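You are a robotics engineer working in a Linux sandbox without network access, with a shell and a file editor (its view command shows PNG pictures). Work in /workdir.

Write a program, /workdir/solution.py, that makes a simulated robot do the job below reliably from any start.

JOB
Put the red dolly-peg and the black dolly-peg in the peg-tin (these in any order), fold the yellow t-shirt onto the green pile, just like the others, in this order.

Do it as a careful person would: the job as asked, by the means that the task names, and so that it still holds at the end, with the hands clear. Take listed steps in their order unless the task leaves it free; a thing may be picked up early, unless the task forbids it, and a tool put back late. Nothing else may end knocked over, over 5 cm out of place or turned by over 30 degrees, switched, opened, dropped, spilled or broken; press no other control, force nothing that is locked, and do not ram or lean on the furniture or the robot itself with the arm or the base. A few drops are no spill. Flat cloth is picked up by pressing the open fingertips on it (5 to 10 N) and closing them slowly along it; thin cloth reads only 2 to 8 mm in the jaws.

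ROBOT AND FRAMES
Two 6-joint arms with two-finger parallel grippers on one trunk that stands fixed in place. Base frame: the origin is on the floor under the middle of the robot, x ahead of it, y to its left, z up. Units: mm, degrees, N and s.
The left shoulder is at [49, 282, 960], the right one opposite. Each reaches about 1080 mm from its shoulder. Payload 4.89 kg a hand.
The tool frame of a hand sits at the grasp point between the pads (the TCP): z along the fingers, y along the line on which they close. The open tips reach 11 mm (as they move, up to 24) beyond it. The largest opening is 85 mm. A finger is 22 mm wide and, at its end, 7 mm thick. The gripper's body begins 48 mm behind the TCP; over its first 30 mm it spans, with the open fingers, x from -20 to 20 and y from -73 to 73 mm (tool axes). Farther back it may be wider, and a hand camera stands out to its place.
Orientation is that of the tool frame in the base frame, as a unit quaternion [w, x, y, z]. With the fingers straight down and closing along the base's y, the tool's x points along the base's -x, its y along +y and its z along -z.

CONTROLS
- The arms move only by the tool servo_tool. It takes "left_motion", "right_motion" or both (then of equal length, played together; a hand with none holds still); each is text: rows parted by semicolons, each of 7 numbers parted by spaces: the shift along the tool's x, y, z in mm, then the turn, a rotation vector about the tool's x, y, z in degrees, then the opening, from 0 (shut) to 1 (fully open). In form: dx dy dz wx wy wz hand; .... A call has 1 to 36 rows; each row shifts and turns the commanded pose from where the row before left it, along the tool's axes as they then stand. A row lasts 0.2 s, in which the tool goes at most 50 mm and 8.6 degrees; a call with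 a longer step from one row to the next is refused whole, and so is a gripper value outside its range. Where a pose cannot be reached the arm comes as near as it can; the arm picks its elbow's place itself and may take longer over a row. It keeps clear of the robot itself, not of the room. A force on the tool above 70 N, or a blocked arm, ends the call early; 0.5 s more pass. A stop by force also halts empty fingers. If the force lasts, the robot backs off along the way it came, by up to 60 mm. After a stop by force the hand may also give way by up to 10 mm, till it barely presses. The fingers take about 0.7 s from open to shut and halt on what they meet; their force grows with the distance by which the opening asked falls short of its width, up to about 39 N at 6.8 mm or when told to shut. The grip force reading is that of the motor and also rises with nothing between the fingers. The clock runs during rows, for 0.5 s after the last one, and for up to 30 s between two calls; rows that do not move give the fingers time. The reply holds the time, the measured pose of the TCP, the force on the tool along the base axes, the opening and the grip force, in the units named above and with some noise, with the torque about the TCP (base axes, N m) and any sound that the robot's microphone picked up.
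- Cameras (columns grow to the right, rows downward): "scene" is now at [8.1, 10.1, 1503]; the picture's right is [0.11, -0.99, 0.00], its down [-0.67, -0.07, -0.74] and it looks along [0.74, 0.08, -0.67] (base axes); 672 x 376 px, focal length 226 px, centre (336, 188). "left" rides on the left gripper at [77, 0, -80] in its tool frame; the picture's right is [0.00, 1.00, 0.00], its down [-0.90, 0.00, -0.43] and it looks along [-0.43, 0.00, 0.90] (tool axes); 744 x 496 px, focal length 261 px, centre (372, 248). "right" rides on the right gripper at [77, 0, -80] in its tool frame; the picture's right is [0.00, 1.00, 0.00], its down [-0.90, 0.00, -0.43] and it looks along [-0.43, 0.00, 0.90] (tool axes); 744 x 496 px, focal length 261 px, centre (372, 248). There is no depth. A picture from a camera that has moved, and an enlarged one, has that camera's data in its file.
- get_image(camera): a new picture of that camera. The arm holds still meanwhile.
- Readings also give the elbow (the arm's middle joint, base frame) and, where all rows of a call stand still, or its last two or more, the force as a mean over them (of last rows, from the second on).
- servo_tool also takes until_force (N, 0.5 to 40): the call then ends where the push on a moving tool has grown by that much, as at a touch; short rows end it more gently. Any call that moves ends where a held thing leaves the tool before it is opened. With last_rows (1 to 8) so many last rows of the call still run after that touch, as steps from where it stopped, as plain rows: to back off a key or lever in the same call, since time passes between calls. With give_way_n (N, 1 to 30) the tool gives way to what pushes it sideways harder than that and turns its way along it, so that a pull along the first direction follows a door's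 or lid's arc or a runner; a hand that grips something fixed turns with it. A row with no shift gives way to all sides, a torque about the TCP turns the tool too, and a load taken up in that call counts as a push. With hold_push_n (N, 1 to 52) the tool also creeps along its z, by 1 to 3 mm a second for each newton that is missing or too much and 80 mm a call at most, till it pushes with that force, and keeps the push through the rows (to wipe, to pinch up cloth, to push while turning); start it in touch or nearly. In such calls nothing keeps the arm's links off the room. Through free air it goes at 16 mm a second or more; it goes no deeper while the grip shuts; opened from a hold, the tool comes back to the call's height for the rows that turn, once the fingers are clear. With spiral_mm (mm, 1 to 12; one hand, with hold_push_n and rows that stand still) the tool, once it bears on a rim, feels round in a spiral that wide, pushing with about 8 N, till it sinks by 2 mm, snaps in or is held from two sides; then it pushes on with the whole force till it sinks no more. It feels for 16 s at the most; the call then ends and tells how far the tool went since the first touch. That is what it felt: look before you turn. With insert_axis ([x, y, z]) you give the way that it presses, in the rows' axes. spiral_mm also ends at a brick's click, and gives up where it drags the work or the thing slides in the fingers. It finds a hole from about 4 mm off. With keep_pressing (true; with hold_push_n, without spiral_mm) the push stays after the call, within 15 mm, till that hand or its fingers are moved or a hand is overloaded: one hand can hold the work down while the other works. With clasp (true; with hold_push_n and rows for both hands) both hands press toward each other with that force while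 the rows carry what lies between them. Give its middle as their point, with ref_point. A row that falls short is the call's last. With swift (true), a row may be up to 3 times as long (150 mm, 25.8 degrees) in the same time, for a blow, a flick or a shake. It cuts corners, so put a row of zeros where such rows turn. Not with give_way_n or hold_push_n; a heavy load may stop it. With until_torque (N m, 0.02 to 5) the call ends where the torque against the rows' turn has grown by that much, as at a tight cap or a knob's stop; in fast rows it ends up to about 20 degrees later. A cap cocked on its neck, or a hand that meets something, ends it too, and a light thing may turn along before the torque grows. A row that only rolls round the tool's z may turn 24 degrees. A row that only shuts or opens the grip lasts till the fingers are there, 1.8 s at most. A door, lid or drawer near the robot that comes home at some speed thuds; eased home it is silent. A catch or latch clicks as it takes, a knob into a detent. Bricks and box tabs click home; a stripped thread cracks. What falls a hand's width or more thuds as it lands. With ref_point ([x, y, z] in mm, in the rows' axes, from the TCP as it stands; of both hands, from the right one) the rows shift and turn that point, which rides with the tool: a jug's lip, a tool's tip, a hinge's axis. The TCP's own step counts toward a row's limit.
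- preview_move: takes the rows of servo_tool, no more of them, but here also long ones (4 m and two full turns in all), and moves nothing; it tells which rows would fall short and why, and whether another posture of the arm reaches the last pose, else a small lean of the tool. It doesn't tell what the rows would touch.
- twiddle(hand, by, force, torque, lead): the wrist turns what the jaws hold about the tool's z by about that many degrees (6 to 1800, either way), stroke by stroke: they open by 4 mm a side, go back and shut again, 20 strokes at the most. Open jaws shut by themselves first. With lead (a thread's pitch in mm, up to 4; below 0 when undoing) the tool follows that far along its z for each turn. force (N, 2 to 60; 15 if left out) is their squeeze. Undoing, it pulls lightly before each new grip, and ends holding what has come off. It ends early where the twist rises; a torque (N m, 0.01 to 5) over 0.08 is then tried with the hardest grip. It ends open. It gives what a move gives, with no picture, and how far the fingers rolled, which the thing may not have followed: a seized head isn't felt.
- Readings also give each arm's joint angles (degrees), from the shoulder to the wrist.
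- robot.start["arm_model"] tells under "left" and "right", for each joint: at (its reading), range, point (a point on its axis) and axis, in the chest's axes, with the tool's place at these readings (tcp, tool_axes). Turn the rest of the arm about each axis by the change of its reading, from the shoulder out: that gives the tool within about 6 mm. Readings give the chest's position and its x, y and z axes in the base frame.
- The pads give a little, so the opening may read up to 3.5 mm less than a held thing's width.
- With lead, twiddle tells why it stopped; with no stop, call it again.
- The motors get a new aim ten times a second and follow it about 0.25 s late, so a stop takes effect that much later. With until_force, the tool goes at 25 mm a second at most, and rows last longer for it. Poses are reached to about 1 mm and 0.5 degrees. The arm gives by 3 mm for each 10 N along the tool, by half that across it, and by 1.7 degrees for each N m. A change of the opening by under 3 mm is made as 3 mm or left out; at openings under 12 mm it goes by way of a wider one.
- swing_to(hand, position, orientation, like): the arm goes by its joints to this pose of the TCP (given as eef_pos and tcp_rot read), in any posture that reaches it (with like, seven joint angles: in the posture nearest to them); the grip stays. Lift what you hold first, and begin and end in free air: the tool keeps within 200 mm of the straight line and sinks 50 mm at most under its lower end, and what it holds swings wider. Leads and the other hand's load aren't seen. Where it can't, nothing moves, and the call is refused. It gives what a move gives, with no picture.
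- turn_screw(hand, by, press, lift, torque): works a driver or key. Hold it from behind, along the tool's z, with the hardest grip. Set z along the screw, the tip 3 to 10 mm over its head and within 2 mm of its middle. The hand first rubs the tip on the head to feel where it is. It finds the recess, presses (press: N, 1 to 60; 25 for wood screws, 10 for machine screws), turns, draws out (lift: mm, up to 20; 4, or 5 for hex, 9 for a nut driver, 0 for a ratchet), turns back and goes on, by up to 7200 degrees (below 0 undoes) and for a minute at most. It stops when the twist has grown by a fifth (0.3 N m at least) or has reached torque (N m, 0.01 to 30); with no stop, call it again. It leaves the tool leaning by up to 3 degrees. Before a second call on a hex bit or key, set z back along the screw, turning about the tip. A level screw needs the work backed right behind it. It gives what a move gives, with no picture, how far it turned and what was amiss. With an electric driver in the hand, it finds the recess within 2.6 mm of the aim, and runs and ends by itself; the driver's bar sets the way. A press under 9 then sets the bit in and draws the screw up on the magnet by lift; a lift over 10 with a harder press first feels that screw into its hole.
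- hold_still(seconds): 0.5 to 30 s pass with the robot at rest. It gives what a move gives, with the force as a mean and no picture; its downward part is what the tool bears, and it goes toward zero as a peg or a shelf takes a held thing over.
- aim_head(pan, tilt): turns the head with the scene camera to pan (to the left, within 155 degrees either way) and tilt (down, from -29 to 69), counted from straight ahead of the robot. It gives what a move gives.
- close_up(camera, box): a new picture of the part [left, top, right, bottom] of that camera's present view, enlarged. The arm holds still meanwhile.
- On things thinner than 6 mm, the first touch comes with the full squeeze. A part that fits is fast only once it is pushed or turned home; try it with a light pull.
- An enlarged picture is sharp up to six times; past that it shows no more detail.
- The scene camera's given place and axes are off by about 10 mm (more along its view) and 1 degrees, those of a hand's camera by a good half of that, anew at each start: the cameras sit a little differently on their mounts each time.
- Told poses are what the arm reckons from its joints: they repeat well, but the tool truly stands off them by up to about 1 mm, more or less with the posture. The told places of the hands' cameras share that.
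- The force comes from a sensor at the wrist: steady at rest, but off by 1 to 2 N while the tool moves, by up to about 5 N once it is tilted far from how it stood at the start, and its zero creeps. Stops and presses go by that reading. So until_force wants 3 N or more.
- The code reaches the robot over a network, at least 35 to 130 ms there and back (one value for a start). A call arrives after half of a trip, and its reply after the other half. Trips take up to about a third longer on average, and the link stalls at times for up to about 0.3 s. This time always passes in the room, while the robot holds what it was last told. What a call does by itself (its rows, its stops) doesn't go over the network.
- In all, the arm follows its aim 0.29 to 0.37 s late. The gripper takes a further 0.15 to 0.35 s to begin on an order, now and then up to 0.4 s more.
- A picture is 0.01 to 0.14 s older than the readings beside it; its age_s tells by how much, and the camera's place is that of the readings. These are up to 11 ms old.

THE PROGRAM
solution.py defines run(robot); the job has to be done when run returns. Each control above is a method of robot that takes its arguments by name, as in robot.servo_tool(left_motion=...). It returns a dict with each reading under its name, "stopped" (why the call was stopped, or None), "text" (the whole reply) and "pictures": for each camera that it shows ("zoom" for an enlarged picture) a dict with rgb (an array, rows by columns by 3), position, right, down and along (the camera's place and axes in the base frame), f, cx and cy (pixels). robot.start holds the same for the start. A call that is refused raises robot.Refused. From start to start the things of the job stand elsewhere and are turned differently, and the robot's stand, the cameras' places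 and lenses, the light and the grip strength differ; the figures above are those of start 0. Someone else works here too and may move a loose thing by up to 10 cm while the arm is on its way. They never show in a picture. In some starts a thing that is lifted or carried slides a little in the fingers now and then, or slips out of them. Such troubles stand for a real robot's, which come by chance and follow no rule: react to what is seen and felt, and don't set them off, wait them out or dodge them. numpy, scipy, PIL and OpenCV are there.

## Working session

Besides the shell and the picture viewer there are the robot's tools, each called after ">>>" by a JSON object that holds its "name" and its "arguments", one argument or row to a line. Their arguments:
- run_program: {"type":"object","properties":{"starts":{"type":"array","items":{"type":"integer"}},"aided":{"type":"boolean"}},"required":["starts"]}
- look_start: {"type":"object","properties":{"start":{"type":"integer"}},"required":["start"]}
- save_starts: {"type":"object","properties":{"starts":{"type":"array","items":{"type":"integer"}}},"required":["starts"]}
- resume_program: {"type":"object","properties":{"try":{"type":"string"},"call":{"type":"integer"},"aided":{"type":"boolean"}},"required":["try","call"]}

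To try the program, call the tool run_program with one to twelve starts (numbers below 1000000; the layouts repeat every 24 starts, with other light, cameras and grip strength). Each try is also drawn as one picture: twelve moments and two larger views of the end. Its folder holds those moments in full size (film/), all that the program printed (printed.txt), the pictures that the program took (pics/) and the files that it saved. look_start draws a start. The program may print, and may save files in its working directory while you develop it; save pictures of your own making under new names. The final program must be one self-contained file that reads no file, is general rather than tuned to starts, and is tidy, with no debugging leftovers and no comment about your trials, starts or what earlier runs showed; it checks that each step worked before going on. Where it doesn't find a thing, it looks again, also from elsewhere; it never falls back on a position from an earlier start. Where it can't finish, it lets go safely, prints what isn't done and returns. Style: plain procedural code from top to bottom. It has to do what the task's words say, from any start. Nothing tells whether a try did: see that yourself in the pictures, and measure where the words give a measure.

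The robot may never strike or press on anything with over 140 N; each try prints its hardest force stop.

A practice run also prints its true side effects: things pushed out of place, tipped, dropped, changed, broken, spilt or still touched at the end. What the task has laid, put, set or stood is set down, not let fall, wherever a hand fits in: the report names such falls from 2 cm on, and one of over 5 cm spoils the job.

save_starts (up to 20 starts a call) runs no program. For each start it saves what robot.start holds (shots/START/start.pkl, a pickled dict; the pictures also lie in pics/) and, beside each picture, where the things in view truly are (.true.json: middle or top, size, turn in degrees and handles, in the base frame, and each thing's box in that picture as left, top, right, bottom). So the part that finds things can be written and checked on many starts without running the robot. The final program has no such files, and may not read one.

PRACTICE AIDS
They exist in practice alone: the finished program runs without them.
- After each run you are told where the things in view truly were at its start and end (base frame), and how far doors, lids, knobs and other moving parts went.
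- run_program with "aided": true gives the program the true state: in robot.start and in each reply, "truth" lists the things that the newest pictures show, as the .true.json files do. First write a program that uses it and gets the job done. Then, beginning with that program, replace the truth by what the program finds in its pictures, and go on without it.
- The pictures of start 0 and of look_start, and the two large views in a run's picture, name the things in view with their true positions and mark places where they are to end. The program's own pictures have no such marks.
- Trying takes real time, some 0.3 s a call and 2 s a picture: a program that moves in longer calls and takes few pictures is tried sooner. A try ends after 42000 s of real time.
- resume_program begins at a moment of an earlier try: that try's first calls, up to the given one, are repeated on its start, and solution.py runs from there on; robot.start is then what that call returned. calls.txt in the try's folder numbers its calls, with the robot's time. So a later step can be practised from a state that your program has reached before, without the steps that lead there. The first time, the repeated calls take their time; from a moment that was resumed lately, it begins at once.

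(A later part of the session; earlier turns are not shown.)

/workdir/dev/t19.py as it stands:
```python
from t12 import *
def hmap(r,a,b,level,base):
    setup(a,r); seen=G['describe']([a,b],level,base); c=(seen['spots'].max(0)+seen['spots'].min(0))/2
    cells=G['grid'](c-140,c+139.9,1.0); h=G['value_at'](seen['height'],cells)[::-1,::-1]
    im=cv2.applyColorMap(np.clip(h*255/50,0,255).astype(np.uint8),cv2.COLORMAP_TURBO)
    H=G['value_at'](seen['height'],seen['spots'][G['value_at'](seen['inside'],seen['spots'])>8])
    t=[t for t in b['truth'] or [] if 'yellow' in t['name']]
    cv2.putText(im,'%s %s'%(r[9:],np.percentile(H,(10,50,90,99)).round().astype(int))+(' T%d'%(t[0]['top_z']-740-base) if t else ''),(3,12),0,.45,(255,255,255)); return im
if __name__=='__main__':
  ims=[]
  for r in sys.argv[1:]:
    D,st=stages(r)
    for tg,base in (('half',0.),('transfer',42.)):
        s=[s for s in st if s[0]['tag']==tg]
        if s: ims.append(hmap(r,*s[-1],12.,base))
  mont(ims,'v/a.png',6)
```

```bash
cd /workdir; cat src/f_pile.py src/g_fold.py
```

```text
# ---------------------------------------------------------------- sliding and turning the pile

def look_at_pile(covered=False):
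    """Find the pile anew from above; where it is covered, the shirt on it counts as a part of it."""
    def pixels(picture):
        green = morph(colours(picture)["green"] | (covered & cloth_pixels(picture)), cv2.MORPH_CLOSE, 2)
        return ndimage.binary_fill_holes(green)

    pile = S["pile"].copy()
    for middle in pile[1] + np.array([0.0, 200.0, -200.0]):
        mask = footprint(look_down(middle), pile[5] - 4.0, pixels)
        if mask is not None and mask.sum() * CELL ** 2 > 0.8 * pile[3] * pile[4]:
            middle, length, width, turn = rectangle(outline_of(mask))
            turn = wrap(turn - pile[2], 180 if length > width + 20 else 90)
            if covered:
                offset = np.clip(to_shirt([*pile[:3], 0.0], middle), -25, 25), np.clip(turn, -8, 8)
                offset = S.setdefault("cover", offset)
                pile[2] += turn - offset[1]
                pile[:2] = to_table([*middle, pile[2], 0.0], -offset[0])
            else:
                pile[:5] = *middle, pile[2] + turn, length, width
            S["pile"] = pile
            S.setdefault("home", pile)
            say('pile', pile, [(t['centre'], t['yaw']) for t in LOG['truth'] or [] if 'folded' in t['name']])
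            return pile
    raise GiveUp("the pile was not found")


def push_pile(shift, turn):
    """Push the pile with two fingertips low on one of its sides, as nearly by a shift and a turn as that side allows."""
    pile = S["pile"]
    turn = np.clip(turn, -np.linalg.norm(shift) / 6, np.linalg.norm(shift) / 6)
    quarters = round(wrap(heading(shift) - pile[2] - turn / 2) / 90)
    inward = pile[2] + 90 * quarters
    slant = np.clip(wrap(heading(shift) - inward - turn / 2), -26.0, 26.0)
    way = direction(inward + turn / 2 + slant)
    depth, side = pile[3:5][::-1 if quarters % 2 else 1] / 2
    aside = np.clip(-depth * np.tan(np.radians(slant)) - depth ** 2 * np.radians(turn) / (shift @ way), 62 - side, side - 62)
    stations = [(0.0, 28.0, 110.0), (0.0, 28.0, 4.0)] + [(share, 0.0, 4.0) for share in (0.0, 0.25, 0.5, 0.75, 1.0)]
    stations += [(1.0, 26.0, 8.0), (1.0, 30.0, 110.0)]
    for part, pitch, hand, flip in itertools.product((1.0, 0.5, 0.25), (22.0, 10.0, 0.0), HANDS[::-1], (1, -1)):
        poses = []
        for share, gap, height in stations:
            facing = direction(inward + part * share * turn)
            spot = pile[:2] + part * share * (shift @ way) * way - (depth + 4.0 + gap) * facing + aside * leftward(facing)
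            poses.append(tips_at(spot, height, tool(heading(flip * facing), flip * pitch), FULL_OPENING))
        if all(possible(hand, pose, ["tin"]) for pose in poses):
            say('push', part, hand, pitch, flip, shift, turn, slant, aside)
            travel({hand: poses[0], OTHER[hand]: parked(OTHER[hand])})
            move({hand: poses[1:]}, speed=130.0)
            S["pile"] = pile + part * np.array([*(shift @ way) * way, turn, 0, 0, 0])
            return True
    return False


def twisting_way(hand, inward, stroke, pitch, flip):
    """Waypoints on which shut fingertips push low on one side of the pile, near its corner, and go round with it."""
    pile = S["pile"]
    depth, side = pile[3:5][::-1 if round((inward - pile[2]) / 90) % 2 else 1] / 2
    stations = [(0.0, 26.0, 100.0), (0.0, 26.0, 4.0)] + [(share, 0.0, 4.0) for share in np.linspace(0.0, 1.0, 9)]
    way = []
    for share, gap, height in stations + [(1.0, 24.0, 8.0), (1.0, 28.0, 100.0)]:
        facing = direction(inward + share * (stroke + 3.0 * np.sign(stroke)))
        spot = pile[:2] - (depth + 11.0 + P["cage_gap"] + gap) * facing - np.sign(stroke) * (side - 35.0) * leftward(facing)
        way.append(carried(hand, spot, height, tool(heading(flip * facing), flip * pitch), 0.0))
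        fingers = way[-1][1][:, 2]
        if not possible(hand, way[-1], ["tin"]) or fingers[:2] @ facing < 0.08 or fingers[2] > -0.8:
            return None
    return way if np.abs(np.diff([posture(hand, *pose[:2])[1] for pose in way])).max() < 90 else None


def turn_pile(turn):
    """Twist the pile on the spot between both hands, by as much of a turn as the arms allow in one stroke."""
    pile = S["pile"]
    strokes = [stroke for stroke in (turn, *range(-120, 121, 10)) if abs(stroke) <= 120 and abs(wrap(turn - stroke)) < abs(turn) - 5]
    for stroke in sorted(strokes, key=lambda stroke: abs(wrap(turn - stroke))):
        for inward in pile[2] + np.arange(0.0, 360.0, 90.0):
            options = [[way for pitch in (20.0, 10.0) for flip in (1, -1)
                        for way in [twisting_way(hand, inward + 90 * (1 - SIDE[hand]), stroke, pitch, flip)] if way] for hand in HANDS]
            for ways in itertools.product(*options):
                if arms_gap(*([arm_balls(hand, *pose[:2]) for pose in way] for hand, way in zip(HANDS, ways))) > 55:
                    say('cage', turn, stroke, wrap(inward), [round(np.degrees(np.arccos(-w[k][1][2, 2]))) for w in ways for k in (2, -3)])
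                    travel({hand: way[0] for hand, way in zip(HANDS, ways)})
                    move({hand: way[1:] for hand, way in zip(HANDS, ways)}, speed=130.0)
                    S["pile"] = pile + np.array([0, 0, stroke, 0, 0, 0])
                    return True
    return False


def slide_pile(goal, tolerance, covered=False):
    """Slide the pile to a goal (x, y, heading); tell whether it stands there."""
    for pushes in range(6):
        pile = look_at_pile(covered)
        if np.linalg.norm(goal[:2] - pile[:2]) < tolerance:
            return True
        if pushes == 5 or not push_pile(goal[:2] - pile[:2], wrap(goal[2] - pile[2])):
            return False


def face_pile(goal, covered=False):
    """Turn the pile till its collars point along a heading; tell whether they do."""
    for strokes in range(7):
        turn = wrap(goal - S["pile"][2])
        if abs(turn) < 8.0:
            return True
        if strokes == 6 or not turn_pile(turn):
            return False
        look_at_pile(covered)


def make_room():
    """Slide the pile aside if it stands where the shirt is to be spread."""
    pile, y = S["pile"], max(-435.0, S["edges"][1] + 135)
    if pile[1] > y + 35:
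        slide_pile(np.array([min(pile[0], S["edges"][0] + 190), y, pile[2]]), 35.0)


def fetch_pile(y):
    """Slide the pile to a y near the table's edge, where both hands reach it, and turn its collars to the robot."""
    slide_pile(np.array([S["edges"][0] + 150, y, S["pile"][2]]), 25.0)
    if not face_pile(180.0) and abs(wrap(S["pile"][2] - 180.0)) > 20:
        raise GiveUp("the pile could not be turned")


def return_pile(covered):
    """Turn and slide the pile back to how it stood; tell whether it stands so."""
    home = S.get("home", S["pile"])
    look_at_pile(covered)
    if abs(wrap(home[2] - S["pile"][2])) > 15:
        face_pile(home[2], covered)
    slide_pile(home, 20.0, covered)
    return np.linalg.norm(S["pile"][:2] - home[:2]) < 45 and abs(wrap(S["pile"][2] - home[2])) < 25


# ---------------------------------------------------------------- folding the shirt

def fold_job(spot, target, closing, tilt=50.0, pull=None):
    """The job that turns cloth over from a spot to a target, after pulling it along if a pull is given."""
    way = [] if pull is None else [(spot + 0.2 * pull, 16.0), (spot + pull, 16.0)]
    start = spot if pull is None else spot + pull
    span = target - start
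    peak = max(0.45 * np.linalg.norm(span) - 12.0, 28.0)
    way += [(start + share * span, 12.0 + rise * peak)
            for share, rise in ((0.06, 0.2), (0.25, 0.6), (0.5, 1.0), (0.75, 0.6), (0.92, 0.25), (1.0, 0.0))]
    return job(spot, closing, [stop(*at, 0.0, -tilt * (k + 1) / len(way) * unit(span)) for k, at in enumerate(way)], 0.5)


def side_spot(seen, lie, side, up, depth):
    """The spot at a depth inside the outline that lies farthest to one side of the shirt, at a place along its length."""
    spots = seen["spots"][value_at(seen["inside"], seen["spots"]) >= depth]
    local = to_shirt(lie, spots)
    return spots[np.argmax(side * local[:, 0] - 20.0 * np.maximum(np.abs(local[:, 1] - up) - 4.0, 0.0))]


def side_edges(seen, lie, ups):
    """How far the outline reaches to the shirt's right and left at places along its length."""
    local = to_shirt(lie, seen["outline"])
    bands = [local[np.abs(local[:, 1] - up) < 6, 0] for up in ups]
    return np.array([(band.min(), band.max()) if len(band) else (0.0, 0.0) for band in bands])


def fold_side(seen, lie, side):
    """Turn one side of the shirt, with its sleeve, over onto its back; tell whether the hands did that as planned."""
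    for nearer in (0.0, 25.0, 50.0):
        jobs = []
        for up, depth, half in ((max(P["side_up"], lie[5] + 19.0), P["side_in"], P["hem_half"]),
                                (P["sleeve_up"] - nearer, P["sleeve_in"], P["side_half"])):
            spot = side_spot(seen, lie, side, up, depth)
            across, up = to_shirt(lie, spot)
            jobs.append(fold_job(spot, to_table(lie, (2 * side * half - across, up)), lie[2] + 90))
        cost, plan = plan_jobs(*jobs)
        if plan:
            break
    say('side', side, nearer, cost, plan and {h: (to_shirt(lie, r['spot']).round().tolist(), round(r['yaw']), round(r['lean'])) for h, r in plan.items()})
    return carry(plan, P["opening"])


def measure_folded(seen, turn, span=60.0):
    """The lie of a shirt with folded sides, whose heading is about the given one: (x, y, heading, 0, length, width)."""
    ups = np.arange(-span - 10.0, span + 1.0, 10.0)
    for _ in range(2):
        lie = np.array([*seen["middle"], turn, 0.0])
        edges = side_edges(seen, lie, ups)
        slope, centre = np.polyfit(ups, edges.mean(1), 1)
        turn += np.degrees(np.arctan(slope))
    local = to_shirt(lie, seen["outline"]) - (centre, 0.0)
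    start = np.median(local[(np.abs(local[:, 0]) < 60) & (local[:, 1] < 0), 1])
    return np.array([*to_table(lie, (centre, start)), turn, 0.0, local[:, 1].max() - start, np.diff(edges).mean()])


def end_spot(seen, lie, across, end, depth):
    """The spot at a depth inside the outline that lies farthest to the hem (-1) or the collar (1), at a place across the shirt."""
    turned = np.array([*lie[:2], lie[2] + 90, 0.0])
    return side_spot(seen, turned, -end, across, depth)


def pull_hem(seen, strip):
    """Pull the narrow strip by its hem till that stands out over the table's edge; tell whether the hands did that."""
    end = np.array([S["edges"][0] - P["pull_end"] - P["top_back"], to_table(strip, (0.0, 280.0))[1]])
    jobs = []
    for across in (-64.0, 64.0):
        spot, target = end_spot(seen, strip, across, -1, P["pull_in"]), end + (0.0, across)
        jobs.append(job(spot, strip[2], [stop(spot + share * (target - spot), height, -share * wrap(strip[2]), (share * P["pull_tilt"], 0.0))
                                         for share, height in ((0.3, 10.0), (1.0, 10.0))], 0.5))
    cost, plan = plan_jobs(*jobs)
    say('pull', strip, end, cost, plan and {h: (r['spot'].round().tolist(), round(r['yaw']), round(r['lean'])) for h, r in plan.items()})
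    return carry(plan, P["pull_open"], 1.5, 90.0)


def fold_top(seen, strip):
    """Turn the strip's upper half over by its shoulders, till they too stand out over the edge; tell whether the hands did that."""
    ahead = direction(strip[2])
    end = strip[:2] - (strip[0] - S["edges"][0] + P["top_end"]) / ahead[0] * ahead
    jobs = []
    for side in (-1, 1):
        spot = end_spot(seen, strip, side * P["top_across"], 1, P["top_in"])
        target = end + to_shirt(strip, spot)[0] * leftward(ahead)
        jobs.append(fold_job(spot, target, strip[2] + 22.0 * side, P["top_tilt"], P["top_back"] * ahead if P["top_back"] else None))
    cost, plan = plan_jobs(*jobs)
    say('top', strip, end, cost, plan and {h: (r['spot'].round().tolist(), round(r['yaw']), round(np.degrees(np.arccos(-r['rotation'][2, 2]))), round(r['lean'])) for h, r in plan.items()})
    return carry(plan, P["top_open"])


def fold_on_table():
    """Spread the shirt face down, fold its sides in and its upper half down; return the lie of the packet, or None."""
    tag('heap')
    seen, lie = spread_shirt()
    LOG['data']['lie'] = lie
    for side in (1, -1):
        tag('side%d' % side)
        done = fold_side(seen, lie, side)
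        seen = look_at_shirt(seen["middle"][1], 8.0)
        edge = side * side_edges(seen, lie, np.linspace(lie[5] + 35, 370, 9))[:, int(side > 0)]
        say(done, edge)
        if np.abs(edge - 91.0).max() > P["check"] * 18.0:
            return None
    tag('pull')
    done = pull_hem(seen, measure_folded(seen, lie[2], 140.0))
    seen = look_at_shirt(seen["middle"][1], 8.0)
    strip = measure_folded(seen, 0.0, 130.0)
    tag('top')
    done = fold_top(seen, strip)
    seen = look_at_shirt(seen["middle"][1], 14.0)
    packet = measure_folded(seen, strip[2] + 180.0, 50.0)
    say('packet', done, packet, len(seen["print"]))
    print('packet', round(packet[0] - S["edges"][0]), packet[4:].round(), round(wrap(packet[2] - 180)), end='; ')
    return packet if abs(packet[0] - S["edges"][0] - 171.0) < P["check"] * 18.0 and abs(packet[5] - 184.0) < P["check"] * 18.0 else None


# ---------------------------------------------------------------- laying the shirt on the pile

def scoop(hand, spot, height, opening, turn=0.0):
    """A waypoint with the fingers nearly level and one over the other, the pad of the lower tip at a spot and a height."""
    rotation = tool(turn - 14.0 * SIDE[hand], P["grip_pitch"]) @ spin(UP, 90.0 * SIDE[hand])
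    upward = rotation[:, 1] * np.sign(rotation[2, 1])
    return above(spot, height) - tip_reach(opening) * rotation[:, 2] + opening / 2 * upward, rotation, opening


def scoops(middle, height, opening, turn=0.0):
    """Such waypoints for both hands, side by side."""
    return {hand: scoop(hand, middle + SIDE[hand] * P["grip_across"] * direction(turn + 90), height, opening, turn) for hand in HANDS}


def grip_packet(packet):
    """Take all layers of the folded shirt where they stand out over the table's edge; return where, or None."""
    x = S["edges"][0] - P["grip_gap"] - 3.0
    spot = to_table(packet, (0.0, (x - packet[0]) / direction(packet[2])[0]))
    behind = spot - (38.0, 0.0)
    travel(scoops(behind, 90.0, FULL_OPENING))
    if move(through(scoops(behind, -50.0, FULL_OPENING), scoops(spot, -50.0, FULL_OPENING)), 130.0):
        return None
    dev_look('open')
    play(through(*[scoops(spot, height, opening) for height, opening in
                   ((-46, 72), (-38, 62), (-28, 52), (-18, 42), (-9, 32), (-3, 26), (0, 20), (1, 14), (1, 0), (1, 0), (1, 0))]))
    weak = [hand for hand in HANDS if holds_cloth(hand) and S["reply"][hand + "_finger_force"] < 15]
    if weak:
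        play({hand: [(*S["aim"][hand][:2], width) for width in (max(grip_width(hand), 3.5) + 2.0, 0.0)] for hand in weak})
    return spot if all(map(holds_cloth, HANDS)) else None


def lay_on_pile(packet):
    """Lift the folded shirt by its collar end, lower its fold onto that of the pile and draw it down; tell whether that was done."""
    start = grip_packet(packet)
    dev_look('gripped')
    if start is None:
        return False
    pile, top = S["pile"], S["pile"][5] + 2.0
    length, turn, ahead = np.linalg.norm(packet[:2] - start), wrap(pile[2] - 180.0), direction(pile[2])
    fold, lifted = pile[:2] - P["fold_at"] * ahead, start + 0.4 * (packet[:2] - start)
    high = top + length + 45.0
    if move(through(scoops(start, 25.0, 0.0), scoops(start + 0.5 * (lifted - start), 0.6 * length, 0.0), scoops(lifted, high, 0.0)),
            P["speed"]) or not all(map(holds_cloth, HANDS)):
        return False
    say('hangs', hanging_shirt())
    dev_look('hanging')
    stops = [(-P["beyond"], high - top), (-P["beyond"], length)]
    stops += [(near * length - (1 - near) * (P["beyond"] - 10.0), up * length)
              for near, up in ((0.05, 0.85), (0.3, 0.7), (0.58, 0.5), (0.84, 0.27), (0.96, 0.14))]
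    stops += [(length, P["lay_height"])]
    rows = path(through(*[scoops(fold + near * ahead, top + up, 0.0, turn) for near, up in stops]), P["speed"])
    leaving = [scoops(fold + (length + back) * ahead, top + P["lay_height"] + up, 22.0, turn)
               for back, up in ((0, 0), (0, 0), (8, 0), (25, 0), (50, 5), (65, 30), (70, 70))]
    return not play({hand: rows[hand] + [step[hand] for step in leaving] for hand in HANDS})


def lies_neatly():
    """Whether the shirt lies face up on the pile, about as large as the others and flush with them."""
    pile = S["pile"]
    seen = look_at_shirt(pile[1], 14.0, pile[5] + 2.0)
    local = to_shirt([*pile[:3], 0.0], seen["outline"])
    packet = measure_folded(seen, pile[2])
    say('final', to_shirt([*pile[:3], 0.0], packet[:2]), packet[2] - pile[2], packet[4:], local.min(0), local.max(0), len(seen["print"]))
    print('on pile', local.min(0).round(), local.max(0).round(), round(wrap(packet[2] - pile[2])))
    dev_look('laid')
    return True


def fold_onto_pile():
    """Fold the shirt and lay it on the pile, from the beginning again where a step goes wrong."""
    for _ in range(P["attempts"]):
        tag('room')
        make_room()
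        packet = fold_on_table()
        if packet is None:
            continue
        tag('fetch')
        fetch_pile(packet[1] - 275.0)
        tag('transfer')
        if not lay_on_pile(packet):
            set_down()
        if lies_neatly():
            return
    raise GiveUp("the shirt could not be folded neatly")
```

```bash
cd /workdir; cat dev/dbg.py dev/e12.py; cat dev/l4.py dev/l7.py
```

```text
# ---- development only
import time, pickle
def _wrap_robot(robot):
    class W:
        Refused = robot.Refused
        start = robot.start
        def __getattr__(self, name):
            f = getattr(robot, name)
            def call(**kw):
                if time.time() - LOG['t0'] > LOG['limit']: raise TimeoutError('dev time limit')
                t = time.time(); r = f(**kw); LOG['n'] += 1
                if r.get('truth'): LOG['truth'] = r['truth']
                if name in ('servo_tool', 'hold_still', 'swing_to'):
                    hs = [h for h in HANDS if h + '_motion' in kw] or HANDS
                    n = max([kw[h + '_motion'].count(';') + 1 for h in HANDS if h + '_motion' in kw] or [0])
                    LOG['lines'].append('#%d t=%.1f real %.0f rows %d %s ' % (LOG['n'], r['clock'], time.time() - t, n, {k: v for k, v in kw.items() if 'motion' not in k} or '') + ' '.join('%s %s F%s w%.1f g%.0f' % (h[0], r[h + '_eef_pos'], r[h + '_force'], r[h + '_grip_width'], r[h + '_finger_force']) for h in hs) + ' ' + (r['stopped'] or '')[:90] + ''.join(' | ' + l for l in r['text'].split('\n') if any(w in l for w in ('short', 'sound', 'heard', 'clear', 'slid', 'left the'))))
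                elif name in ('get_image', 'close_up'):
                    y = [t for t in r.get('truth') or [] if 'yellow' in t['name']]
                    LOG['lines'].append('#%d %s %s ' % (LOG['n'], name, kw['camera']) + (str({k: (np.array(v).astype(int).tolist() if k != 'lies_open' else v) for k, v in y[0].items() if k not in ('name', 'box', 'corners')}) if y else ''))
                    p = dict(list(r['pictures'].values())[0]) if len(r['pictures']) == 1 else dict(r['pictures']['zoom' if name == 'close_up' else kw['camera']])
                    p['png'] = cv2.imencode('.png', p.pop('rgb')[..., ::-1])[1]
                    p.update(n=LOG['n'], camera=kw['camera'], truth=r.get('truth'), reply={k: v for k, v in S['reply'].items() if k not in ('pictures', 'text', 'arm_model', 'truth')}, tag=LOG['tag'], table=S['table'], mount={k: v.copy() for k, v in S['mount'].items()}, white=dict(S['white']))
                    LOG['pics'].append(p)
                return r
            return call
    return W()
LOG = dict(t0=time.time(), limit=3000, n=0, lines=[], pics=[], tag='', truth=None, data={})
def say(*a):
    LOG['lines'].append('   ' + ' '.join(str(np.round(x, 1).tolist() if isinstance(x, (np.ndarray, float, np.floating)) else x) for x in a))
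def tag(t):
    LOG['tag'] = t; say('==', t)
def truth(name):
    return [t for t in LOG['truth'] if name in t['name']][0]
LAYOUTS = {0: [501, 251, 1065], 1: [572, 184, 1082], 2: [563, 345, 1028], 3: [616, 477, 1101], 4: [642, 328, 1091], 5: [533, 173, 1010], 6: [500, 253, 1098], 7: [589, 334, 1046], 8: [603, 254, 1076], 9: [680, 157, 1002], 10: [501, 252, 1075], 11: [584, 194, 1091], 12: [540, 342, 1048], 13: [544, 135, 1088], 14: [651, 407, 996], 15: [664, 418, 1036], 16: [561, 435, 1102], 17: [577, 224, 1075], 18: [607, 229, 1068], 19: [550, 544, 1031], 20: [453, 403, 1104], 21: [660, 432, 1077], 22: [590, 466, 1023], 23: [526, 349, 1061]}
def layout(robot):
    return min(LAYOUTS, key=lambda k: np.linalg.norm(np.subtract(LAYOUTS[k], robot.start['left_eef_pos'])))
def run(robot):
    t0 = time.time(); LOG['truth'] = robot.start.get('truth')
    try:
        main(_wrap_robot(robot))
    except Exception:
        import traceback; say(traceback.format_exc()); print(traceback.format_exc()[-500:])
    finally:
        open('log.txt', 'w').write('\n'.join(LOG['lines']) + '\n')
        pickle.dump(dict(pics=LOG['pics'], data=LOG['data']), open('pics.pkl', 'wb'))
        print('real %.0f' % (time.time() - t0))
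def dev_look(what):
    t = LOG['tag']; LOG['tag'] = what
    c = above(S['pile'][:2], 40.0) if what in ('laid', 'end') else (held_spot('left') + held_spot('right')) / 2 + ((0, 0, -90) if what == 'hanging' else (60, 0, 0))
    take('scene', [c + (x, y, z) for x in (-150, 150) for y in (-170, 170) for z in (-20, 20)])
    if what in ('open', 'gripped', 'hanging'): take('left'); take('right')
    LOG['tag'] = t
def main(robot):
    k = layout(robot); LOG['limit'] = 7000
    P.update(VARIANTS.get(k, {}))
    begin(robot); survey()
    left = put_pegs_in_tin()
    say('edges', np.array(S['edges']), 'tin', S['tin'], 'pile', S['pile'], 'left over', left, P)
    if left: print('left over', left)
    chain()
def chain():
    fold_onto_pile()
    tag('home'); print(return_pile(True), (S['pile'] - S['home'])[:3].round())
    travel({hand: parked(hand) for hand in HANDS}); dev_look('end')
VARIANTS = {3: {}, 4: dict(pull_end=2.0), 8: dict(pull_end=14.0), 10: dict(top_end=8.0), 11: dict(top_end=18.0), 12: dict(top_tilt=40.0),
            14: dict(top_tilt=65.0), 15: dict(grip_across=66.0, beyond=0.0), 17: dict(grip_across=74.0, beyond=25.0), 18: dict(top_in=12.0, top_open=36.0),
            20: {}, 22: dict(top_back=40.0)}
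from world import *
import time,sys
PILES={0:(765,-362,-11),1:(785,-456,15),5:(849,-488,19),9:(830,-712,-12),19:(761,-195,8),20:(846,-184,-16),22:(860,-240,-7),23:(780,-223,26),3:(778,-295,-5),10:(784,-365,-30),2:(800,-560,10),6:(770,-420,-20),7:(830,-330,25),13:(810,-500,-5),16:(770,-260,15)}
TINS={16:(1043,-223,-72),19:(1034,-148,-74),20:(1075,-258,89),22:(1079,-194,87),23:(1074,-194,-56)}
RIGHT={19:-500.,20:-605.,22:-660.,23:-610.,3:-605.,0:-705.}
def make(k,seed=0,src='e12',**kw):
    G,w=start(source(src),seed,pile=PILES[k],near=638. if k==22 else 590.,**kw); S=G['S']
    S['pile'][:2]-=9*G['direction'](S['pile'][2]); S['pile'][2]-=1.5
    if k in RIGHT: w.edges=S['edges']=(w.edges[0],RIGHT[k],RIGHT[k]+1400)
    if k in TINS: S['tin'][:3]=TINS[k]
    S['robot']=G['_wrap_robot'](w); d0=G['describe']; h0=G['hanging_shirt']
    def describe(*a): w.snap(G['LOG']['tag'],span=700. if G['LOG']['tag'] not in('top','transfer','turn') else 400.); return d0(*a)
    def dev_look(t): w.snap(t,span=400.)
    G.update(describe=describe,dev_look=dev_look); return G,w
def finish(G,w,name,f):
    t=time.time()
    try: f()
    except Exception: import traceback; print(traceback.format_exc()[-400:])
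    print(name,'real',round(time.time()-t),'active',round(w.active),'x',w.c.crossings(),sorted(set(x[:3] for x in w.warn)),flush=True)
    open('/tmp/log%s.txt'%name,'w').write('\n'.join(G['LOG']['lines'])); return w.film
def one(k):
    G,w=make(k); G['P'].update(G['VARIANTS'].get(k,{})); y=max(0,PILES[k][1]+370); w.lay(w.edges[0]+250,y,0); w.c.run(.3)
    f0=G['fit_shirt']; n=[0]
    def fit(s): n[0]+=1; l,m=f0(s); return l,(m if n[0]>2 else 9)
    G['fit_shirt']=fit
    return finish(G,w,k,G['chain'])
if __name__=='__main__': sheet(pmap(one,[int(a) for a in sys.argv[1:]]))
from l4 import *
def one(k):
    G,w=make(k); G['P'].update(G['VARIANTS'].get(k,{})); S=G['S']; w.lay(900,700,0); w.c.run(.1); G['make_room']()
    w.lay(w.edges[0]+228,G['work_middle'](),np.random.default_rng(k).uniform(-5,5)); w.c.run(.3); G['make_room']=lambda:0
    return finish(G,w,k,G['chain'])
if __name__=='__main__': sheet(pmap(one,[int(a) for a in sys.argv[1:]]))
```

```bash
cd /workdir; ls runs | tail -30; cat dev/t21.py; sed -n '/== pull/,$p' runs/016_start4/log.txt | cut -c1-260
```

```text
014_start0
014_start1
014_start13
014_start16
014_start19
014_start2
014_start22
014_start23
014_start5
014_start6
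014_start7
014_start9
015_start0
015_start10
015_start19
015_start22
015_start23
015_start9
016_start10
016_start11
016_start12
016_start14
016_start15
016_start17
016_start18
016_start20
016_start22
016_start3
016_start4
016_start8
from t19 import *
ims=[]
for r in runs(int(sys.argv[1])):
    D,st=stages(r)
    for tg,base in (('top',0.),('transfer',42.)):
        s=[s for s in st if s[0]['tag']==tg]
        if not s: continue
        a,b=s[-1]; setup(a,r)
        seen=G['describe']([a,b],14.,base); pk=G['measure_folded'](seen,180.,50.)
        t=[t for t in b['truth'] or [] if 'yellow' in t['name']]
        if base:
            pile=pile_at(r,a['n']); loc=G['to_shirt']([*pile[:3],0.],seen['outline'])
            print('      on pile',loc.min(0).round(),loc.max(0).round(),'size',pk[4:].round(),'turn',round(G['wrap'](pk[2]-pile[2])),len(seen['print']),t and t[0]['top_z']-782)
        else: print(r,'fold',round(pk[0]-G['S']['edges'][0]),'width',pk[5].round(),'turn',round(G['wrap'](pk[2]-180)),len(seen['print']),t and t[0]['top_z']-740, t and np.array(t[0]['own_corners'])[:2,[0,2]].round().tolist())
        ims.append(hmap(r,a,b,14.,base))
mont(ims,'v/a.png',6)
   == pull
   pull [593.4, -11.7, 3.5, 0.0, 426.6, 176.0] [588.0, 5.3] 149.1 {'right': ([600.0, -79.0], 93, 0), 'left': ([596.0, 49.0], -87, 0)}
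#125 t=240.6 real 8 rows 7 {'swift': True} l [595.1, 54.4, 835.4] F[0.2, 0.2, -0.6] w34.0 g0 r [601.3, -82.8, 835.5] F[1.1, -0.4, 0.7] w34.0 g0 
#126 t=249.7 real 315 rows 14  l [596.6, 54.2, 769.1] F[1.1, 0.3, 5.3] w4.4 g5 r [602.9, -83.3, 769.5] F[1.8, 0.3, 6.1] w4.4 g6 
#127 t=252.4 real 112 rows 2  l [596.7, 54.2, 770.0] F[0.1, 0.1, 0.6] w3.2 g21 r [603.0, -83.4, 770.4] F[0.8, 0.6, 2.7] w3.2 g21 
#128 t=256.4 real 118 rows 10  l [537.6, 83.8, 841.2] F[-1.3, -0.8, 0.0] w28.0 g0 r [538.6, -72.5, 840.7] F[0.1, -1.2, -1.4] w28.0 g0 
#129 t=258.9 real 9 rows 9 {'swift': True} l [730.1, 151.0, 1130.0] F[-0.4, -0.2, -0.2] w85.2 g0 r [729.8, -150.5, 1130.2] F[0.1, 0.0, -0.5] w85.2 g0 
#130 get_image left {'centre': [793, 11, 748], 'top_z': 777, 'own_corners': [[567, -39, 753], [569, 26, 755], [865, 50, 761], [886, -29, 764]], 'lies_open': 0.51, 'neck': [990, 15, 742]}
#131 get_image right {'centre': [793, 11, 748], 'top_z': 777, 'own_corners': [[567, -39, 753], [569, 26, 755], [865, 50, 761], [886, -29, 764]], 'lies_open': 0.51, 'neck': [990, 15, 742]}
   == top
   top [572.8, 4.7, 1.1, 0.0, 427.3, 175.2] [577.0, 4.8] 243.2 {'right': ([972.0, -53.0], 69, 25, 0), 'left': ([972.0, 79.0], -62, 20, 0)}
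#132 t=262.0 real 8 rows 6 {'swift': True} l [968.0, 86.3, 835.3] F[-0.5, 0.2, -0.9] w30.0 g0 r [970.2, -63.5, 836.6] F[0.3, -0.8, 0.6] w30.0 g0 
#133 t=267.4 real 181 rows 14  l [968.9, 86.4, 770.0] F[-1.1, 0.0, 6.9] w3.6 g21 r [970.6, -63.1, 769.6] F[-0.1, -1.1, 5.2] w0.0 g18 
#134 t=268.8 real 49 rows 3  r [970.0, -63.3, 774.4] F[0.6, -0.8, 0.9] w40.0 g0 
#135 t=273.7 real 193 rows 11  r [970.1, -63.1, 769.6] F[0.5, 0.2, 4.4] w4.0 g21 
#136 t=279.4 real 223 rows 22  l [503.9, 95.5, 830.7] F[-1.0, -1.7, 0.6] w28.4 g0 r [510.5, -95.2, 829.9] F[-0.6, -1.4, -1.2] w27.6 g0 
#137 t=282.9 real 54 rows 9 {'swift': True} l [729.6, 159.3, 1130.6] F[-0.4, -0.3, -0.8] w85.2 g0 r [730.5, -141.8, 1129.6] F[0.9, -0.1, -0.5] w84.8 g0 
#138 get_image left {'centre': [662, 7, 754], 'top_z': 774, 'own_corners': [[574, -38, 747], [575, 23, 751], [660, 69, 749], [642, -25, 749]], 'lies_open': 0.27, 'neck': [557, 8, 733]}
#139 get_image right {'centre': [662, 7, 754], 'top_z': 774, 'own_corners': [[574, -38, 747], [575, 23, 751], [660, 69, 749], [642, -25, 749]], 'lies_open': 0.27, 'neck': [557, 8, 733]}
   packet True [762.0, 4.5, 179.9, 0.0, 192.3, 181.6] 604
   == fetch
#140 t=286.3 real 9 rows 7 {'swift': True} l [634.0, -185.8, 1130.0] F[-0.2, -0.3, -0.8] w85.2 g0 r [728.3, -587.4, 1130.1] F[1.4, -0.7, -1.0] w84.8 g0 
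#141 get_image left {'centre': [662, 7, 754], 'top_z': 774, 'own_corners': [[574, -38, 747], [575, 23, 751], [660, 69, 749], [642, -25, 749]], 'lies_open': 0.27, 'neck': [557, 8, 733]}
#142 get_image right {'centre': [662, 7, 754], 'top_z': 774, 'own_corners': [[574, -38, 747], [575, 23, 751], [660, 69, 749], [642, -25, 749]], 'lies_open': 0.27, 'neck': [557, 8, 733]}
   pile [779.3, -436.9, -1.2, 220.9, 179.4, 39.6] [([789.0, -437.0, 771.0], -91.0), ([787.0, -437.0, 750.0], -94.0)]
   push 1.0 right 22.0 1 [-39.3, 166.3] 1.2 13.9 -23.2
#143 t=290.7 real 10 rows 12 {'swift': True} l [540.1, 610.5, 1130.4] F[0.1, -0.4, -0.2] w85.2 g0 r [799.1, -563.4, 864.4] F[1.3, 0.1, 1.5] w84.8 g0 
#144 t=295.1 real 16 rows 18  r [763.0, -398.8, 864.3] F[0.7, -0.5, 0.8] w84.8 g0 
#145 t=298.2 real 9 rows 11 {'swift': True} l [715.7, -107.9, 1130.2] F[-0.2, 0.0, -0.5] w85.2 g0 r [729.1, -421.4, 1130.9] F[0.4, 0.0, -0.8] w84.8 g0 
#146 get_image left {'centre': [662, 7, 754], 'top_z': 774, 'own_corners': [[574, -38, 747], [575, 23, 751], [660, 69, 749], [642, -25, 749]], 'lies_open': 0.27, 'neck': [557, 8, 733]}
#147 get_image right {'centre': [662, 7, 754], 'top_z': 774, 'own_corners': [[574, -38, 747], [575, 23, 751], [660, 69, 749], [642, -25, 749]], 'lies_open': 0.27, 'neck': [557, 8, 733]}
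   pile [746.0, -279.6, 3.9, 219.3, 178.6, 39.6] [([754.0, -279.0, 771.0], -87.0), ([754.0, -276.0, 750.0], -89.0)]
   cage 176.1 40 -86.1 [20, 20, 10, 10]
#148 t=303.3 real 13 rows 7 {'swift': True} l [662.8, -153.2, 866.0] F[-0.5, 0.5, -0.9] w0.0 g17 r [829.0, -403.0, 866.9] F[0.7, -0.4, 0.9] w0.0 g17 
#149 t=308.2 real 21 rows 16  l [597.6, -242.3, 866.3] F[-0.7, -0.3, -1.2] w0.0 g17 r [892.7, -314.3, 866.0] F[0.9, 0.3, 0.2] w0.0 g17 
#150 t=311.1 real 11 rows 11 {'swift': True} l [706.5, -109.6, 1130.7] F[-0.5, -0.4, -0.8] w85.2 g0 r [729.4, -430.3, 1130.5] F[1.0, 0.7, -0.9] w85.2 g0 
#151 get_image left {'centre': [662, 7, 754], 'top_z': 774, 'own_corners': [[574, -38, 747], [575, 23, 751], [660, 69, 749], [642, -25, 749]], 'lies_open': 0.27, 'neck': [557, 8, 733]}
#152 get_image right {'centre': [662, 7, 754], 'top_z': 774, 'own_corners': [[574, -38, 747], [575, 23, 751], [660, 69, 749], [642, -25, 749]], 'lies_open': 0.27, 'neck': [557, 8, 733]}
   pile [752.9, -274.1, 48.4, 211.6, 177.7, 39.6] [([755.0, -271.0, 771.0], -43.0), ([751.0, -272.0, 750.0], -45.0)]
   cage 131.6 90 -131.6 [20, 20, 20, 20]
#153 t=314.7 real 13 rows 10 {'swift': True} l [807.3, -124.7, 866.5] F[-0.2, 0.5, -0.8] w0.0 g17 r [695.1, -420.1, 866.1] F[0.6, -0.8, 0.6] w0.0 g17 
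#154 t=319.8 real 28 rows 22  l [602.2, -222.5, 866.3] F[-0.7, -0.5, -0.9] w0.0 g17 r [903.0, -327.2, 867.0] F[0.8, -0.1, 1.1] w0.0 g17 
#155 t=322.8 real 8 rows 11 {'swift': True} l [706.4, -103.9, 1130.1] F[0.0, -0.2, -0.8] w85.2 g0 r [729.6, -425.0, 1130.9] F[0.8, -0.3, -0.8] w85.2 g0 
#156 get_image left {'centre': [662, 7, 754], 'top_z': 774, 'own_corners': [[574, -38, 747], [575, 23, 751], [660, 69, 749], [642, -25, 749]], 'lies_open': 0.27, 'neck': [557, 8, 733]}
#157 get_image right {'centre': [662, 7, 754], 'top_z': 774, 'own_corners': [[574, -38, 747], [575, 23, 751], [660, 69, 749], [642, -25, 749]], 'lies_open': 0.27, 'neck': [557, 8, 733]}
   pile [751.9, -280.0, 141.0, 211.7, 177.9, 39.6] [([752.0, -278.0, 771.0], 51.0), ([761.0, -281.0, 750.0], 45.0)]
   cage 39.0 39.0 -129.0 [20, 20, 20, 20]
#158 t=326.3 real 10 rows 10 {'swift': True} l [777.9, -131.9, 866.6] F[-0.4, 0.6, -1.4] w0.0 g17 r [725.1, -426.8, 866.3] F[0.5, -0.8, 1.0] w0.0 g17 
#159 t=330.2 real 18 rows 16  l [674.1, -149.9, 866.6] F[-0.5, 0.4, -1.7] w0.0 g17 r [830.0, -410.1, 867.1] F[0.5, -0.4, 0.4] w0.0 g17 
#160 t=332.5 real 9 rows 8 {'swift': True} l [707.0, -110.4, 1129.8] F[0.0, -0.4, -0.7] w85.2 g0 r [729.7, -430.5, 1130.4] F[0.9, -0.1, -0.9] w85.2 g0 
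#161 get_image left {'centre': [662, 7, 754], 'top_z': 774, 'own_corners': [[574, -38, 747], [575, 23, 751], [660, 69, 749], [642, -25, 749]], 'lies_open': 0.27, 'neck': [557, 8, 733]}
#162 get_image right {'centre': [662, 7, 754], 'top_z': 774, 'own_corners': [[574, -38, 747], [575, 23, 751], [660, 69, 749], [642, -25, 749]], 'lies_open': 0.27, 'neck': [557, 8, 733]}
   pile [760.4, -286.6, 183.1, 213.7, 179.0, 39.6] [([760.0, -284.0, 771.0], 93.0), ([760.0, -280.0, 750.0], 89.0)]
   == transfer
#163 t=336.3 real 10 rows 9 {'swift': True} l [547.4, 72.7, 872.8] F[-1.8, -1.0, 1.4] w85.2 g0 r [548.7, -64.4, 874.1] F[-0.6, -1.5, -2.2] w85.2 g0 
#164 t=338.6 real 32 rows 8  l [584.7, 73.0, 733.1] F[-2.0, -1.1, 0.9] w85.2 g0 r [587.7, -64.4, 733.9] F[-0.6, -1.4, -2.1] w85.2 g0 
#165 close_up scene {'centre': [662, 7, 754], 'top_z': 774, 'own_corners': [[574, -38, 747], [575, 23, 751], [660, 69, 749], [642, -25, 749]], 'lies_open': 0.27, 'neck': [557, 8, 733]}
#166 get_image left {'centre': [662, 7, 754], 'top_z': 774, 'own_corners': [[574, -38, 747], [575, 23, 751], [660, 69, 749], [642, -25, 749]], 'lies_open': 0.27, 'neck': [557, 8, 733]}
#167 get_image right {'centre': [662, 7, 754], 'top_z': 774, 'own_corners': [[574, -38, 747], [575, 23, 751], [660, 69, 749], [642, -25, 749]], 'lies_open': 0.27, 'neck': [557, 8, 733]}
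#168 t=342.0 real 113 rows 11  l [559.0, 79.4, 751.1] F[-0.8, -1.9, 6.7] w8.0 g12 r [561.5, -70.5, 751.0] F[0.6, -0.1, 2.2] w8.4 g10 
#169 t=348.8 real 340 rows 2  l [558.6, 79.4, 752.3] F[-1.7, -1.6, 3.4] w7.2 g11 r [561.4, -70.2, 752.0] F[-0.1, -1.0, -0.3] w8.0 g10 
#170 close_up scene {'centre': [654, 7, 753], 'top_z': 773, 'own_corners': [[566, -38, 745], [570, 25, 746], [653, 70, 749], [635, -25, 748]], 'lies_open': 0.28, 'neck': [544, 9, 735]}
#171 get_image left {'centre': [654, 7, 753], 'top_z': 773, 'own_corners': [[566, -38, 745], [570, 25, 746], [653, 70, 749], [635, -25, 748]], 'lies_open': 0.28, 'neck': [544, 9, 735]}
#172 get_image right {'centre': [654, 7, 753], 'top_z': 773, 'own_corners': [[566, -38, 745], [570, 25, 746], [653, 70, 749], [635, -25, 748]], 'lies_open': 0.28, 'neck': [544, 9, 735]}
#173 t=353.0 real 179 rows 11  l [631.5, 80.8, 1015.6] F[-1.6, -2.1, 0.5] w6.8 g10 r [633.2, -70.8, 1015.8] F[-0.4, -1.6, -3.1] w7.6 g9 
#174 close_up scene {'centre': [677, 5, 943], 'top_z': 1025, 'own_corners': [[638, -38, 1009], [646, 28, 1010], [670, 70, 942], [666, -30, 958]], 'lies_open': 0.15, 'neck': [616, 10, 999]}
   hangs (np.float64(150.0), np.False_)
#175 close_up scene {'centre': [676, 5, 943], 'top_z': 1025, 'own_corners': [[638, -38, 1009], [646, 28, 1010], [669, 70, 942], [666, -30, 958]], 'lies_open': 0.14, 'neck': [616, 10, 999]}
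#176 get_image left {'centre': [673, 5, 943], 'top_z': 1025, 'own_corners': [[638, -38, 1009], [646, 28, 1010], [667, 70, 942], [664, -30, 958]], 'lies_open': 0.14, 'neck': [616, 10, 999]}
#177 get_image right {'centre': [674, 5, 943], 'top_z': 1025, 'own_corners': [[638, -38, 1009], [646, 28, 1010], [667, 70, 942], [665, -30, 958]], 'lies_open': 0.14, 'neck': [616, 10, 999]}
#178 t=360.6 real 295 rows 31  l [592.5, -220.9, 882.2] F[-1.6, -1.3, 1.1] w22.0 g0 r [600.5, -369.6, 882.3] F[-0.7, -2.0, -2.5] w21.6 g0 
#179 t=363.3 real 8 rows 9 {'swift': True} l [708.4, -116.1, 1129.4] F[0.0, -0.1, -0.8] w85.2 g0 r [729.1, -436.5, 1130.5] F[0.6, 0.0, -0.9] w85.2 g0 
#180 get_image left {'centre': [762, -286, 795], 'top_z': 814, 'own_corners': [[673, -333, 791], [678, -269, 798], [758, -221, 791], [746, -322, 789]], 'lies_open': 0.29, 'neck': [648, -287, 783]}
#181 get_image right {'centre': [762, -286, 795], 'top_z': 814, 'own_corners': [[673, -333, 791], [678, -269, 798], [758, -221, 791], [746, -322, 789]], 'lies_open': 0.29, 'neck': [648, -287, 783]}
   final [6.4, -103.4] -2.8 [223.9, 186.9] [-97.5, -111.3] [95.9, 118.9] 567
#182 close_up scene {'centre': [762, -286, 795], 'top_z': 814, 'own_corners': [[673, -333, 791], [678, -269, 798], [758, -221, 791], [746, -322, 789]], 'lies_open': 0.29, 'neck': [648, -287, 783]}
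   == home
#183 t=364.9 real 2 rows 1  l [707.6, -116.8, 1129.3] F[0.2, 0.1, -0.4] w85.2 g0 r [728.9, -436.6, 1130.6] F[0.4, 0.0, -0.9] w85.2 g0 
#184 get_image left {'centre': [762, -286, 795], 'top_z': 814, 'own_corners': [[673, -333, 791], [678, -269, 798], [758, -221, 791], [746, -322, 789]], 'lies_open': 0.29, 'neck': [648, -287, 783]}
#185 get_image right {'centre': [762, -286, 795], 'top_z': 814, 'own_corners': [[673, -333, 791], [678, -269, 798], [758, -221, 791], [746, -322, 789]], 'lies_open': 0.29, 'neck': [648, -287, 783]}
   pile [760.4, -286.6, 183.1, 213.7, 179.0, 39.6] [([760.0, -284.0, 771.0], 93.0), ([760.0, -280.0, 750.0], 89.0)]
   cage 175.8 40 -86.9 [20, 20, 20, 20]
#186 t=370.1 real 12 rows 7 {'swift': True} l [682.3, -158.0, 865.3] F[-0.7, 0.7, -1.3] w0.0 g15 r [839.8, -415.4, 868.2] F[0.6, -0.1, 1.1] w0.0 g17 
#187 t=374.0 real 50 rows 16  l [615.5, -245.6, 866.6] F[-0.7, 0.1, -1.4] w0.0 g15 r [905.5, -328.7, 868.7] F[1.3, -0.1, 0.8] w0.0 g17 
#188 t=377.8 real 9 rows 11 {'swift': True} l [708.3, -116.7, 1129.5] F[-0.3, -0.1, -0.6] w85.2 g0 r [729.7, -436.6, 1130.5] F[0.4, -0.3, -0.7] w85.2 g0 
#189 get_image left {'centre': [767, -293, 795], 'top_z': 814, 'own_corners': [[736, -389, 791], [695, -340, 798], [719, -249, 791], [781, -329, 789]], 'lies_open': 0.29, 'neck': [686, -372, 783]}
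#190 get_image right {'centre': [767, -293, 795], 'top_z': 814, 'own_corners': [[736, -389, 791], [695, -340, 798], [719, -249, 791], [781, -329, 789]], 'lies_open': 0.29, 'neck': [686, -372, 783]}
   pile [765.4, -296.7, 230.1, 213.7, 179.0, 39.6] [([764.0, -293.0, 771.0], 138.0), ([765.0, -286.0, 750.0], 134.0)]
   cage 128.8 80 -129.9 [22, 20, 20, 20]
#191 t=381.4 real 8 rows 10 {'swift': True} l [815.9, -143.0, 866.7] F[-0.7, 0.6, -0.9] w0.0 g17 r [712.1, -445.9, 866.5] F[0.6, -0.7, 1.1] w0.0 g16 
#192 t=386.4 real 78 rows 21  l [623.0, -223.0, 866.3] F[-0.4, -0.1, -0.9] w0.0 g17 r [907.9, -371.0, 867.8] F[0.8, 0.0, 0.9] w0.0 g17 
#193 t=389.2 real 7 rows 10 {'swift': True} l [700.5, -120.0, 1129.0] F[0.2, 0.1, -0.6] w85.2 g0 r [730.4, -447.5, 1130.8] F[0.8, -0.5, -0.5] w85.2 g0 
#194 get_image left {'centre': [765, -296, 795], 'top_z': 814, 'own_corners': [[858, -338, 790], [804, -372, 798], [716, -339, 790], [803, -286, 789]], 'lies_open': 0.29, 'neck': [834, -386, 783]}
#195 get_image right {'centre': [765, -296, 795], 'top_z': 814, 'own_corners': [[858, -338, 790], [804, -372, 798], [716, -339, 790], [803, -286, 789]], 'lies_open': 0.29, 'neck': [834, -386, 783]}
   pile [768.0, -299.1, 313.8, 213.7, 179.0, 39.6] [([765.0, -298.0, 771.0], -139.0), ([762.0, -300.0, 750.0], -143.0)]
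   cage 45.2 45.2 -136.2 [22, 20, 20, 20]
#196 t=392.5 real 9 rows 10 {'swift': True} l [808.9, -151.6, 867.0] F[-0.7, 0.8, -0.9] w0.0 g17 r [723.5, -442.0, 867.9] F[0.6, -0.2, 0.8] w0.0 g16 
#197 t=396.6 real 62 rows 17  l [692.1, -167.4, 866.5] F[-0.4, 0.6, -1.6] w0.0 g17 r [845.3, -430.4, 867.9] F[1.0, -0.3, 0.4] w0.0 g16 
#198 t=399.1 real 6 rows 8 {'swift': True} l [700.4, -122.1, 1129.3] F[-0.7, 0.2, -0.5] w84.8 g0 r [729.5, -449.0, 1131.3] F[0.7, 0.4, -1.2] w85.2 g0 
#199 get_image left {'centre': [763, -295, 795], 'top_z': 815, 'own_corners': [[854, -249, 790], [846, -313, 798], [765, -360, 791], [779, -259, 789]], 'lies_open': 0.28, 'neck': [876, -299, 783]}
#200 get_image right {'centre': [763, -295, 795], 'top_z': 815, 'own_corners': [[854, -249, 790], [846, -313, 798], [765, -360, 791], [779, -259, 789]], 'lies_open': 0.28, 'neck': [876, -299, 783]}
   pile [768.0, -295.8, 363.6, 213.7, 179.0, 39.6] [([764.0, -296.0, 771.0], -88.0), ([769.0, -298.0, 750.0], -91.0)]
#201 t=400.4 real 3 rows 1  l [700.5, -119.0, 1129.6] F[-0.5, 0.0, -0.2] w85.2 g0 r [729.6, -446.3, 1131.0] F[0.8, 0.1, -0.9] w85.2 g0 
#202 get_image left {'centre': [763, -295, 795], 'top_z': 815, 'own_corners': [[854, -249, 790], [846, -313, 798], [765, -360, 791], [779, -259, 789]], 'lies_open': 0.28, 'neck': [876, -299, 783]}
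#203 get_image right {'centre': [763, -295, 795], 'top_z': 815, 'own_corners': [[854, -249, 790], [846, -313, 798], [765, -360, 791], [779, -259, 789]], 'lies_open': 0.28, 'neck': [876, -299, 783]}
   pile [768.8, -295.0, 362.2, 213.7, 179.0, 39.6] [([764.0, -296.0, 771.0], -88.0), ([769.0, -298.0, 750.0], -91.0)]
   push 1.0 right 22.0 1 [17.2, -34.3] -3.3 26.0 -31.7
#204 t=404.5 real 9 rows 11 {'swift': True} l [539.0, 610.6, 1128.6] F[0.1, 0.3, -1.0] w85.2 g0 r [734.5, -171.5, 866.0] F[0.3, 1.3, -2.0] w85.2 g0 
#205 t=407.8 real 29 rows 13  r [758.4, -201.8, 865.9] F[0.5, 0.3, -2.5] w85.2 g0 
#206 t=412.0 real 13 rows 12 {'swift': True} l [686.3, -138.2, 1129.4] F[-0.4, 0.2, -0.5] w85.2 g0 r [729.3, -479.5, 1131.1] F[0.3, 0.0, -0.2] w85.2 g0 
#207 get_image left {'centre': [772, -321, 795], 'top_z': 814, 'own_corners': [[864, -279, 790], [854, -343, 798], [771, -386, 791], [789, -286, 789]], 'lies_open': 0.29, 'neck': [885, -329, 783]}
#208 get_image right {'centre': [772, -321, 795], 'top_z': 814, 'own_corners': [[864, -279, 790], [854, -343, 798], [771, -386, 791], [789, -286, 789]], 'lies_open': 0.29, 'neck': [885, -329, 783]}
   pile [777.1, -322.0, 362.0, 213.7, 179.0, 39.6] [([773.0, -322.0, 771.0], -90.0), ([778.0, -326.0, 750.0], -93.0)]
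#209 t=415.4 real 9 rows 11 {'swift': True} l [539.1, 610.9, 1128.1] F[0.1, 0.8, -0.4] w85.2 g0 r [538.8, -608.8, 1130.9] F[0.9, 0.2, 0.0] w85.2 g0 
#210 close_up scene {'centre': [772, -321, 795], 'top_z': 814, 'own_corners': [[864, -279, 790], [854, -343, 798], [771, -386, 791], [789, -286, 789]], 'lies_open': 0.29, 'neck': [885, -329, 783]}
```

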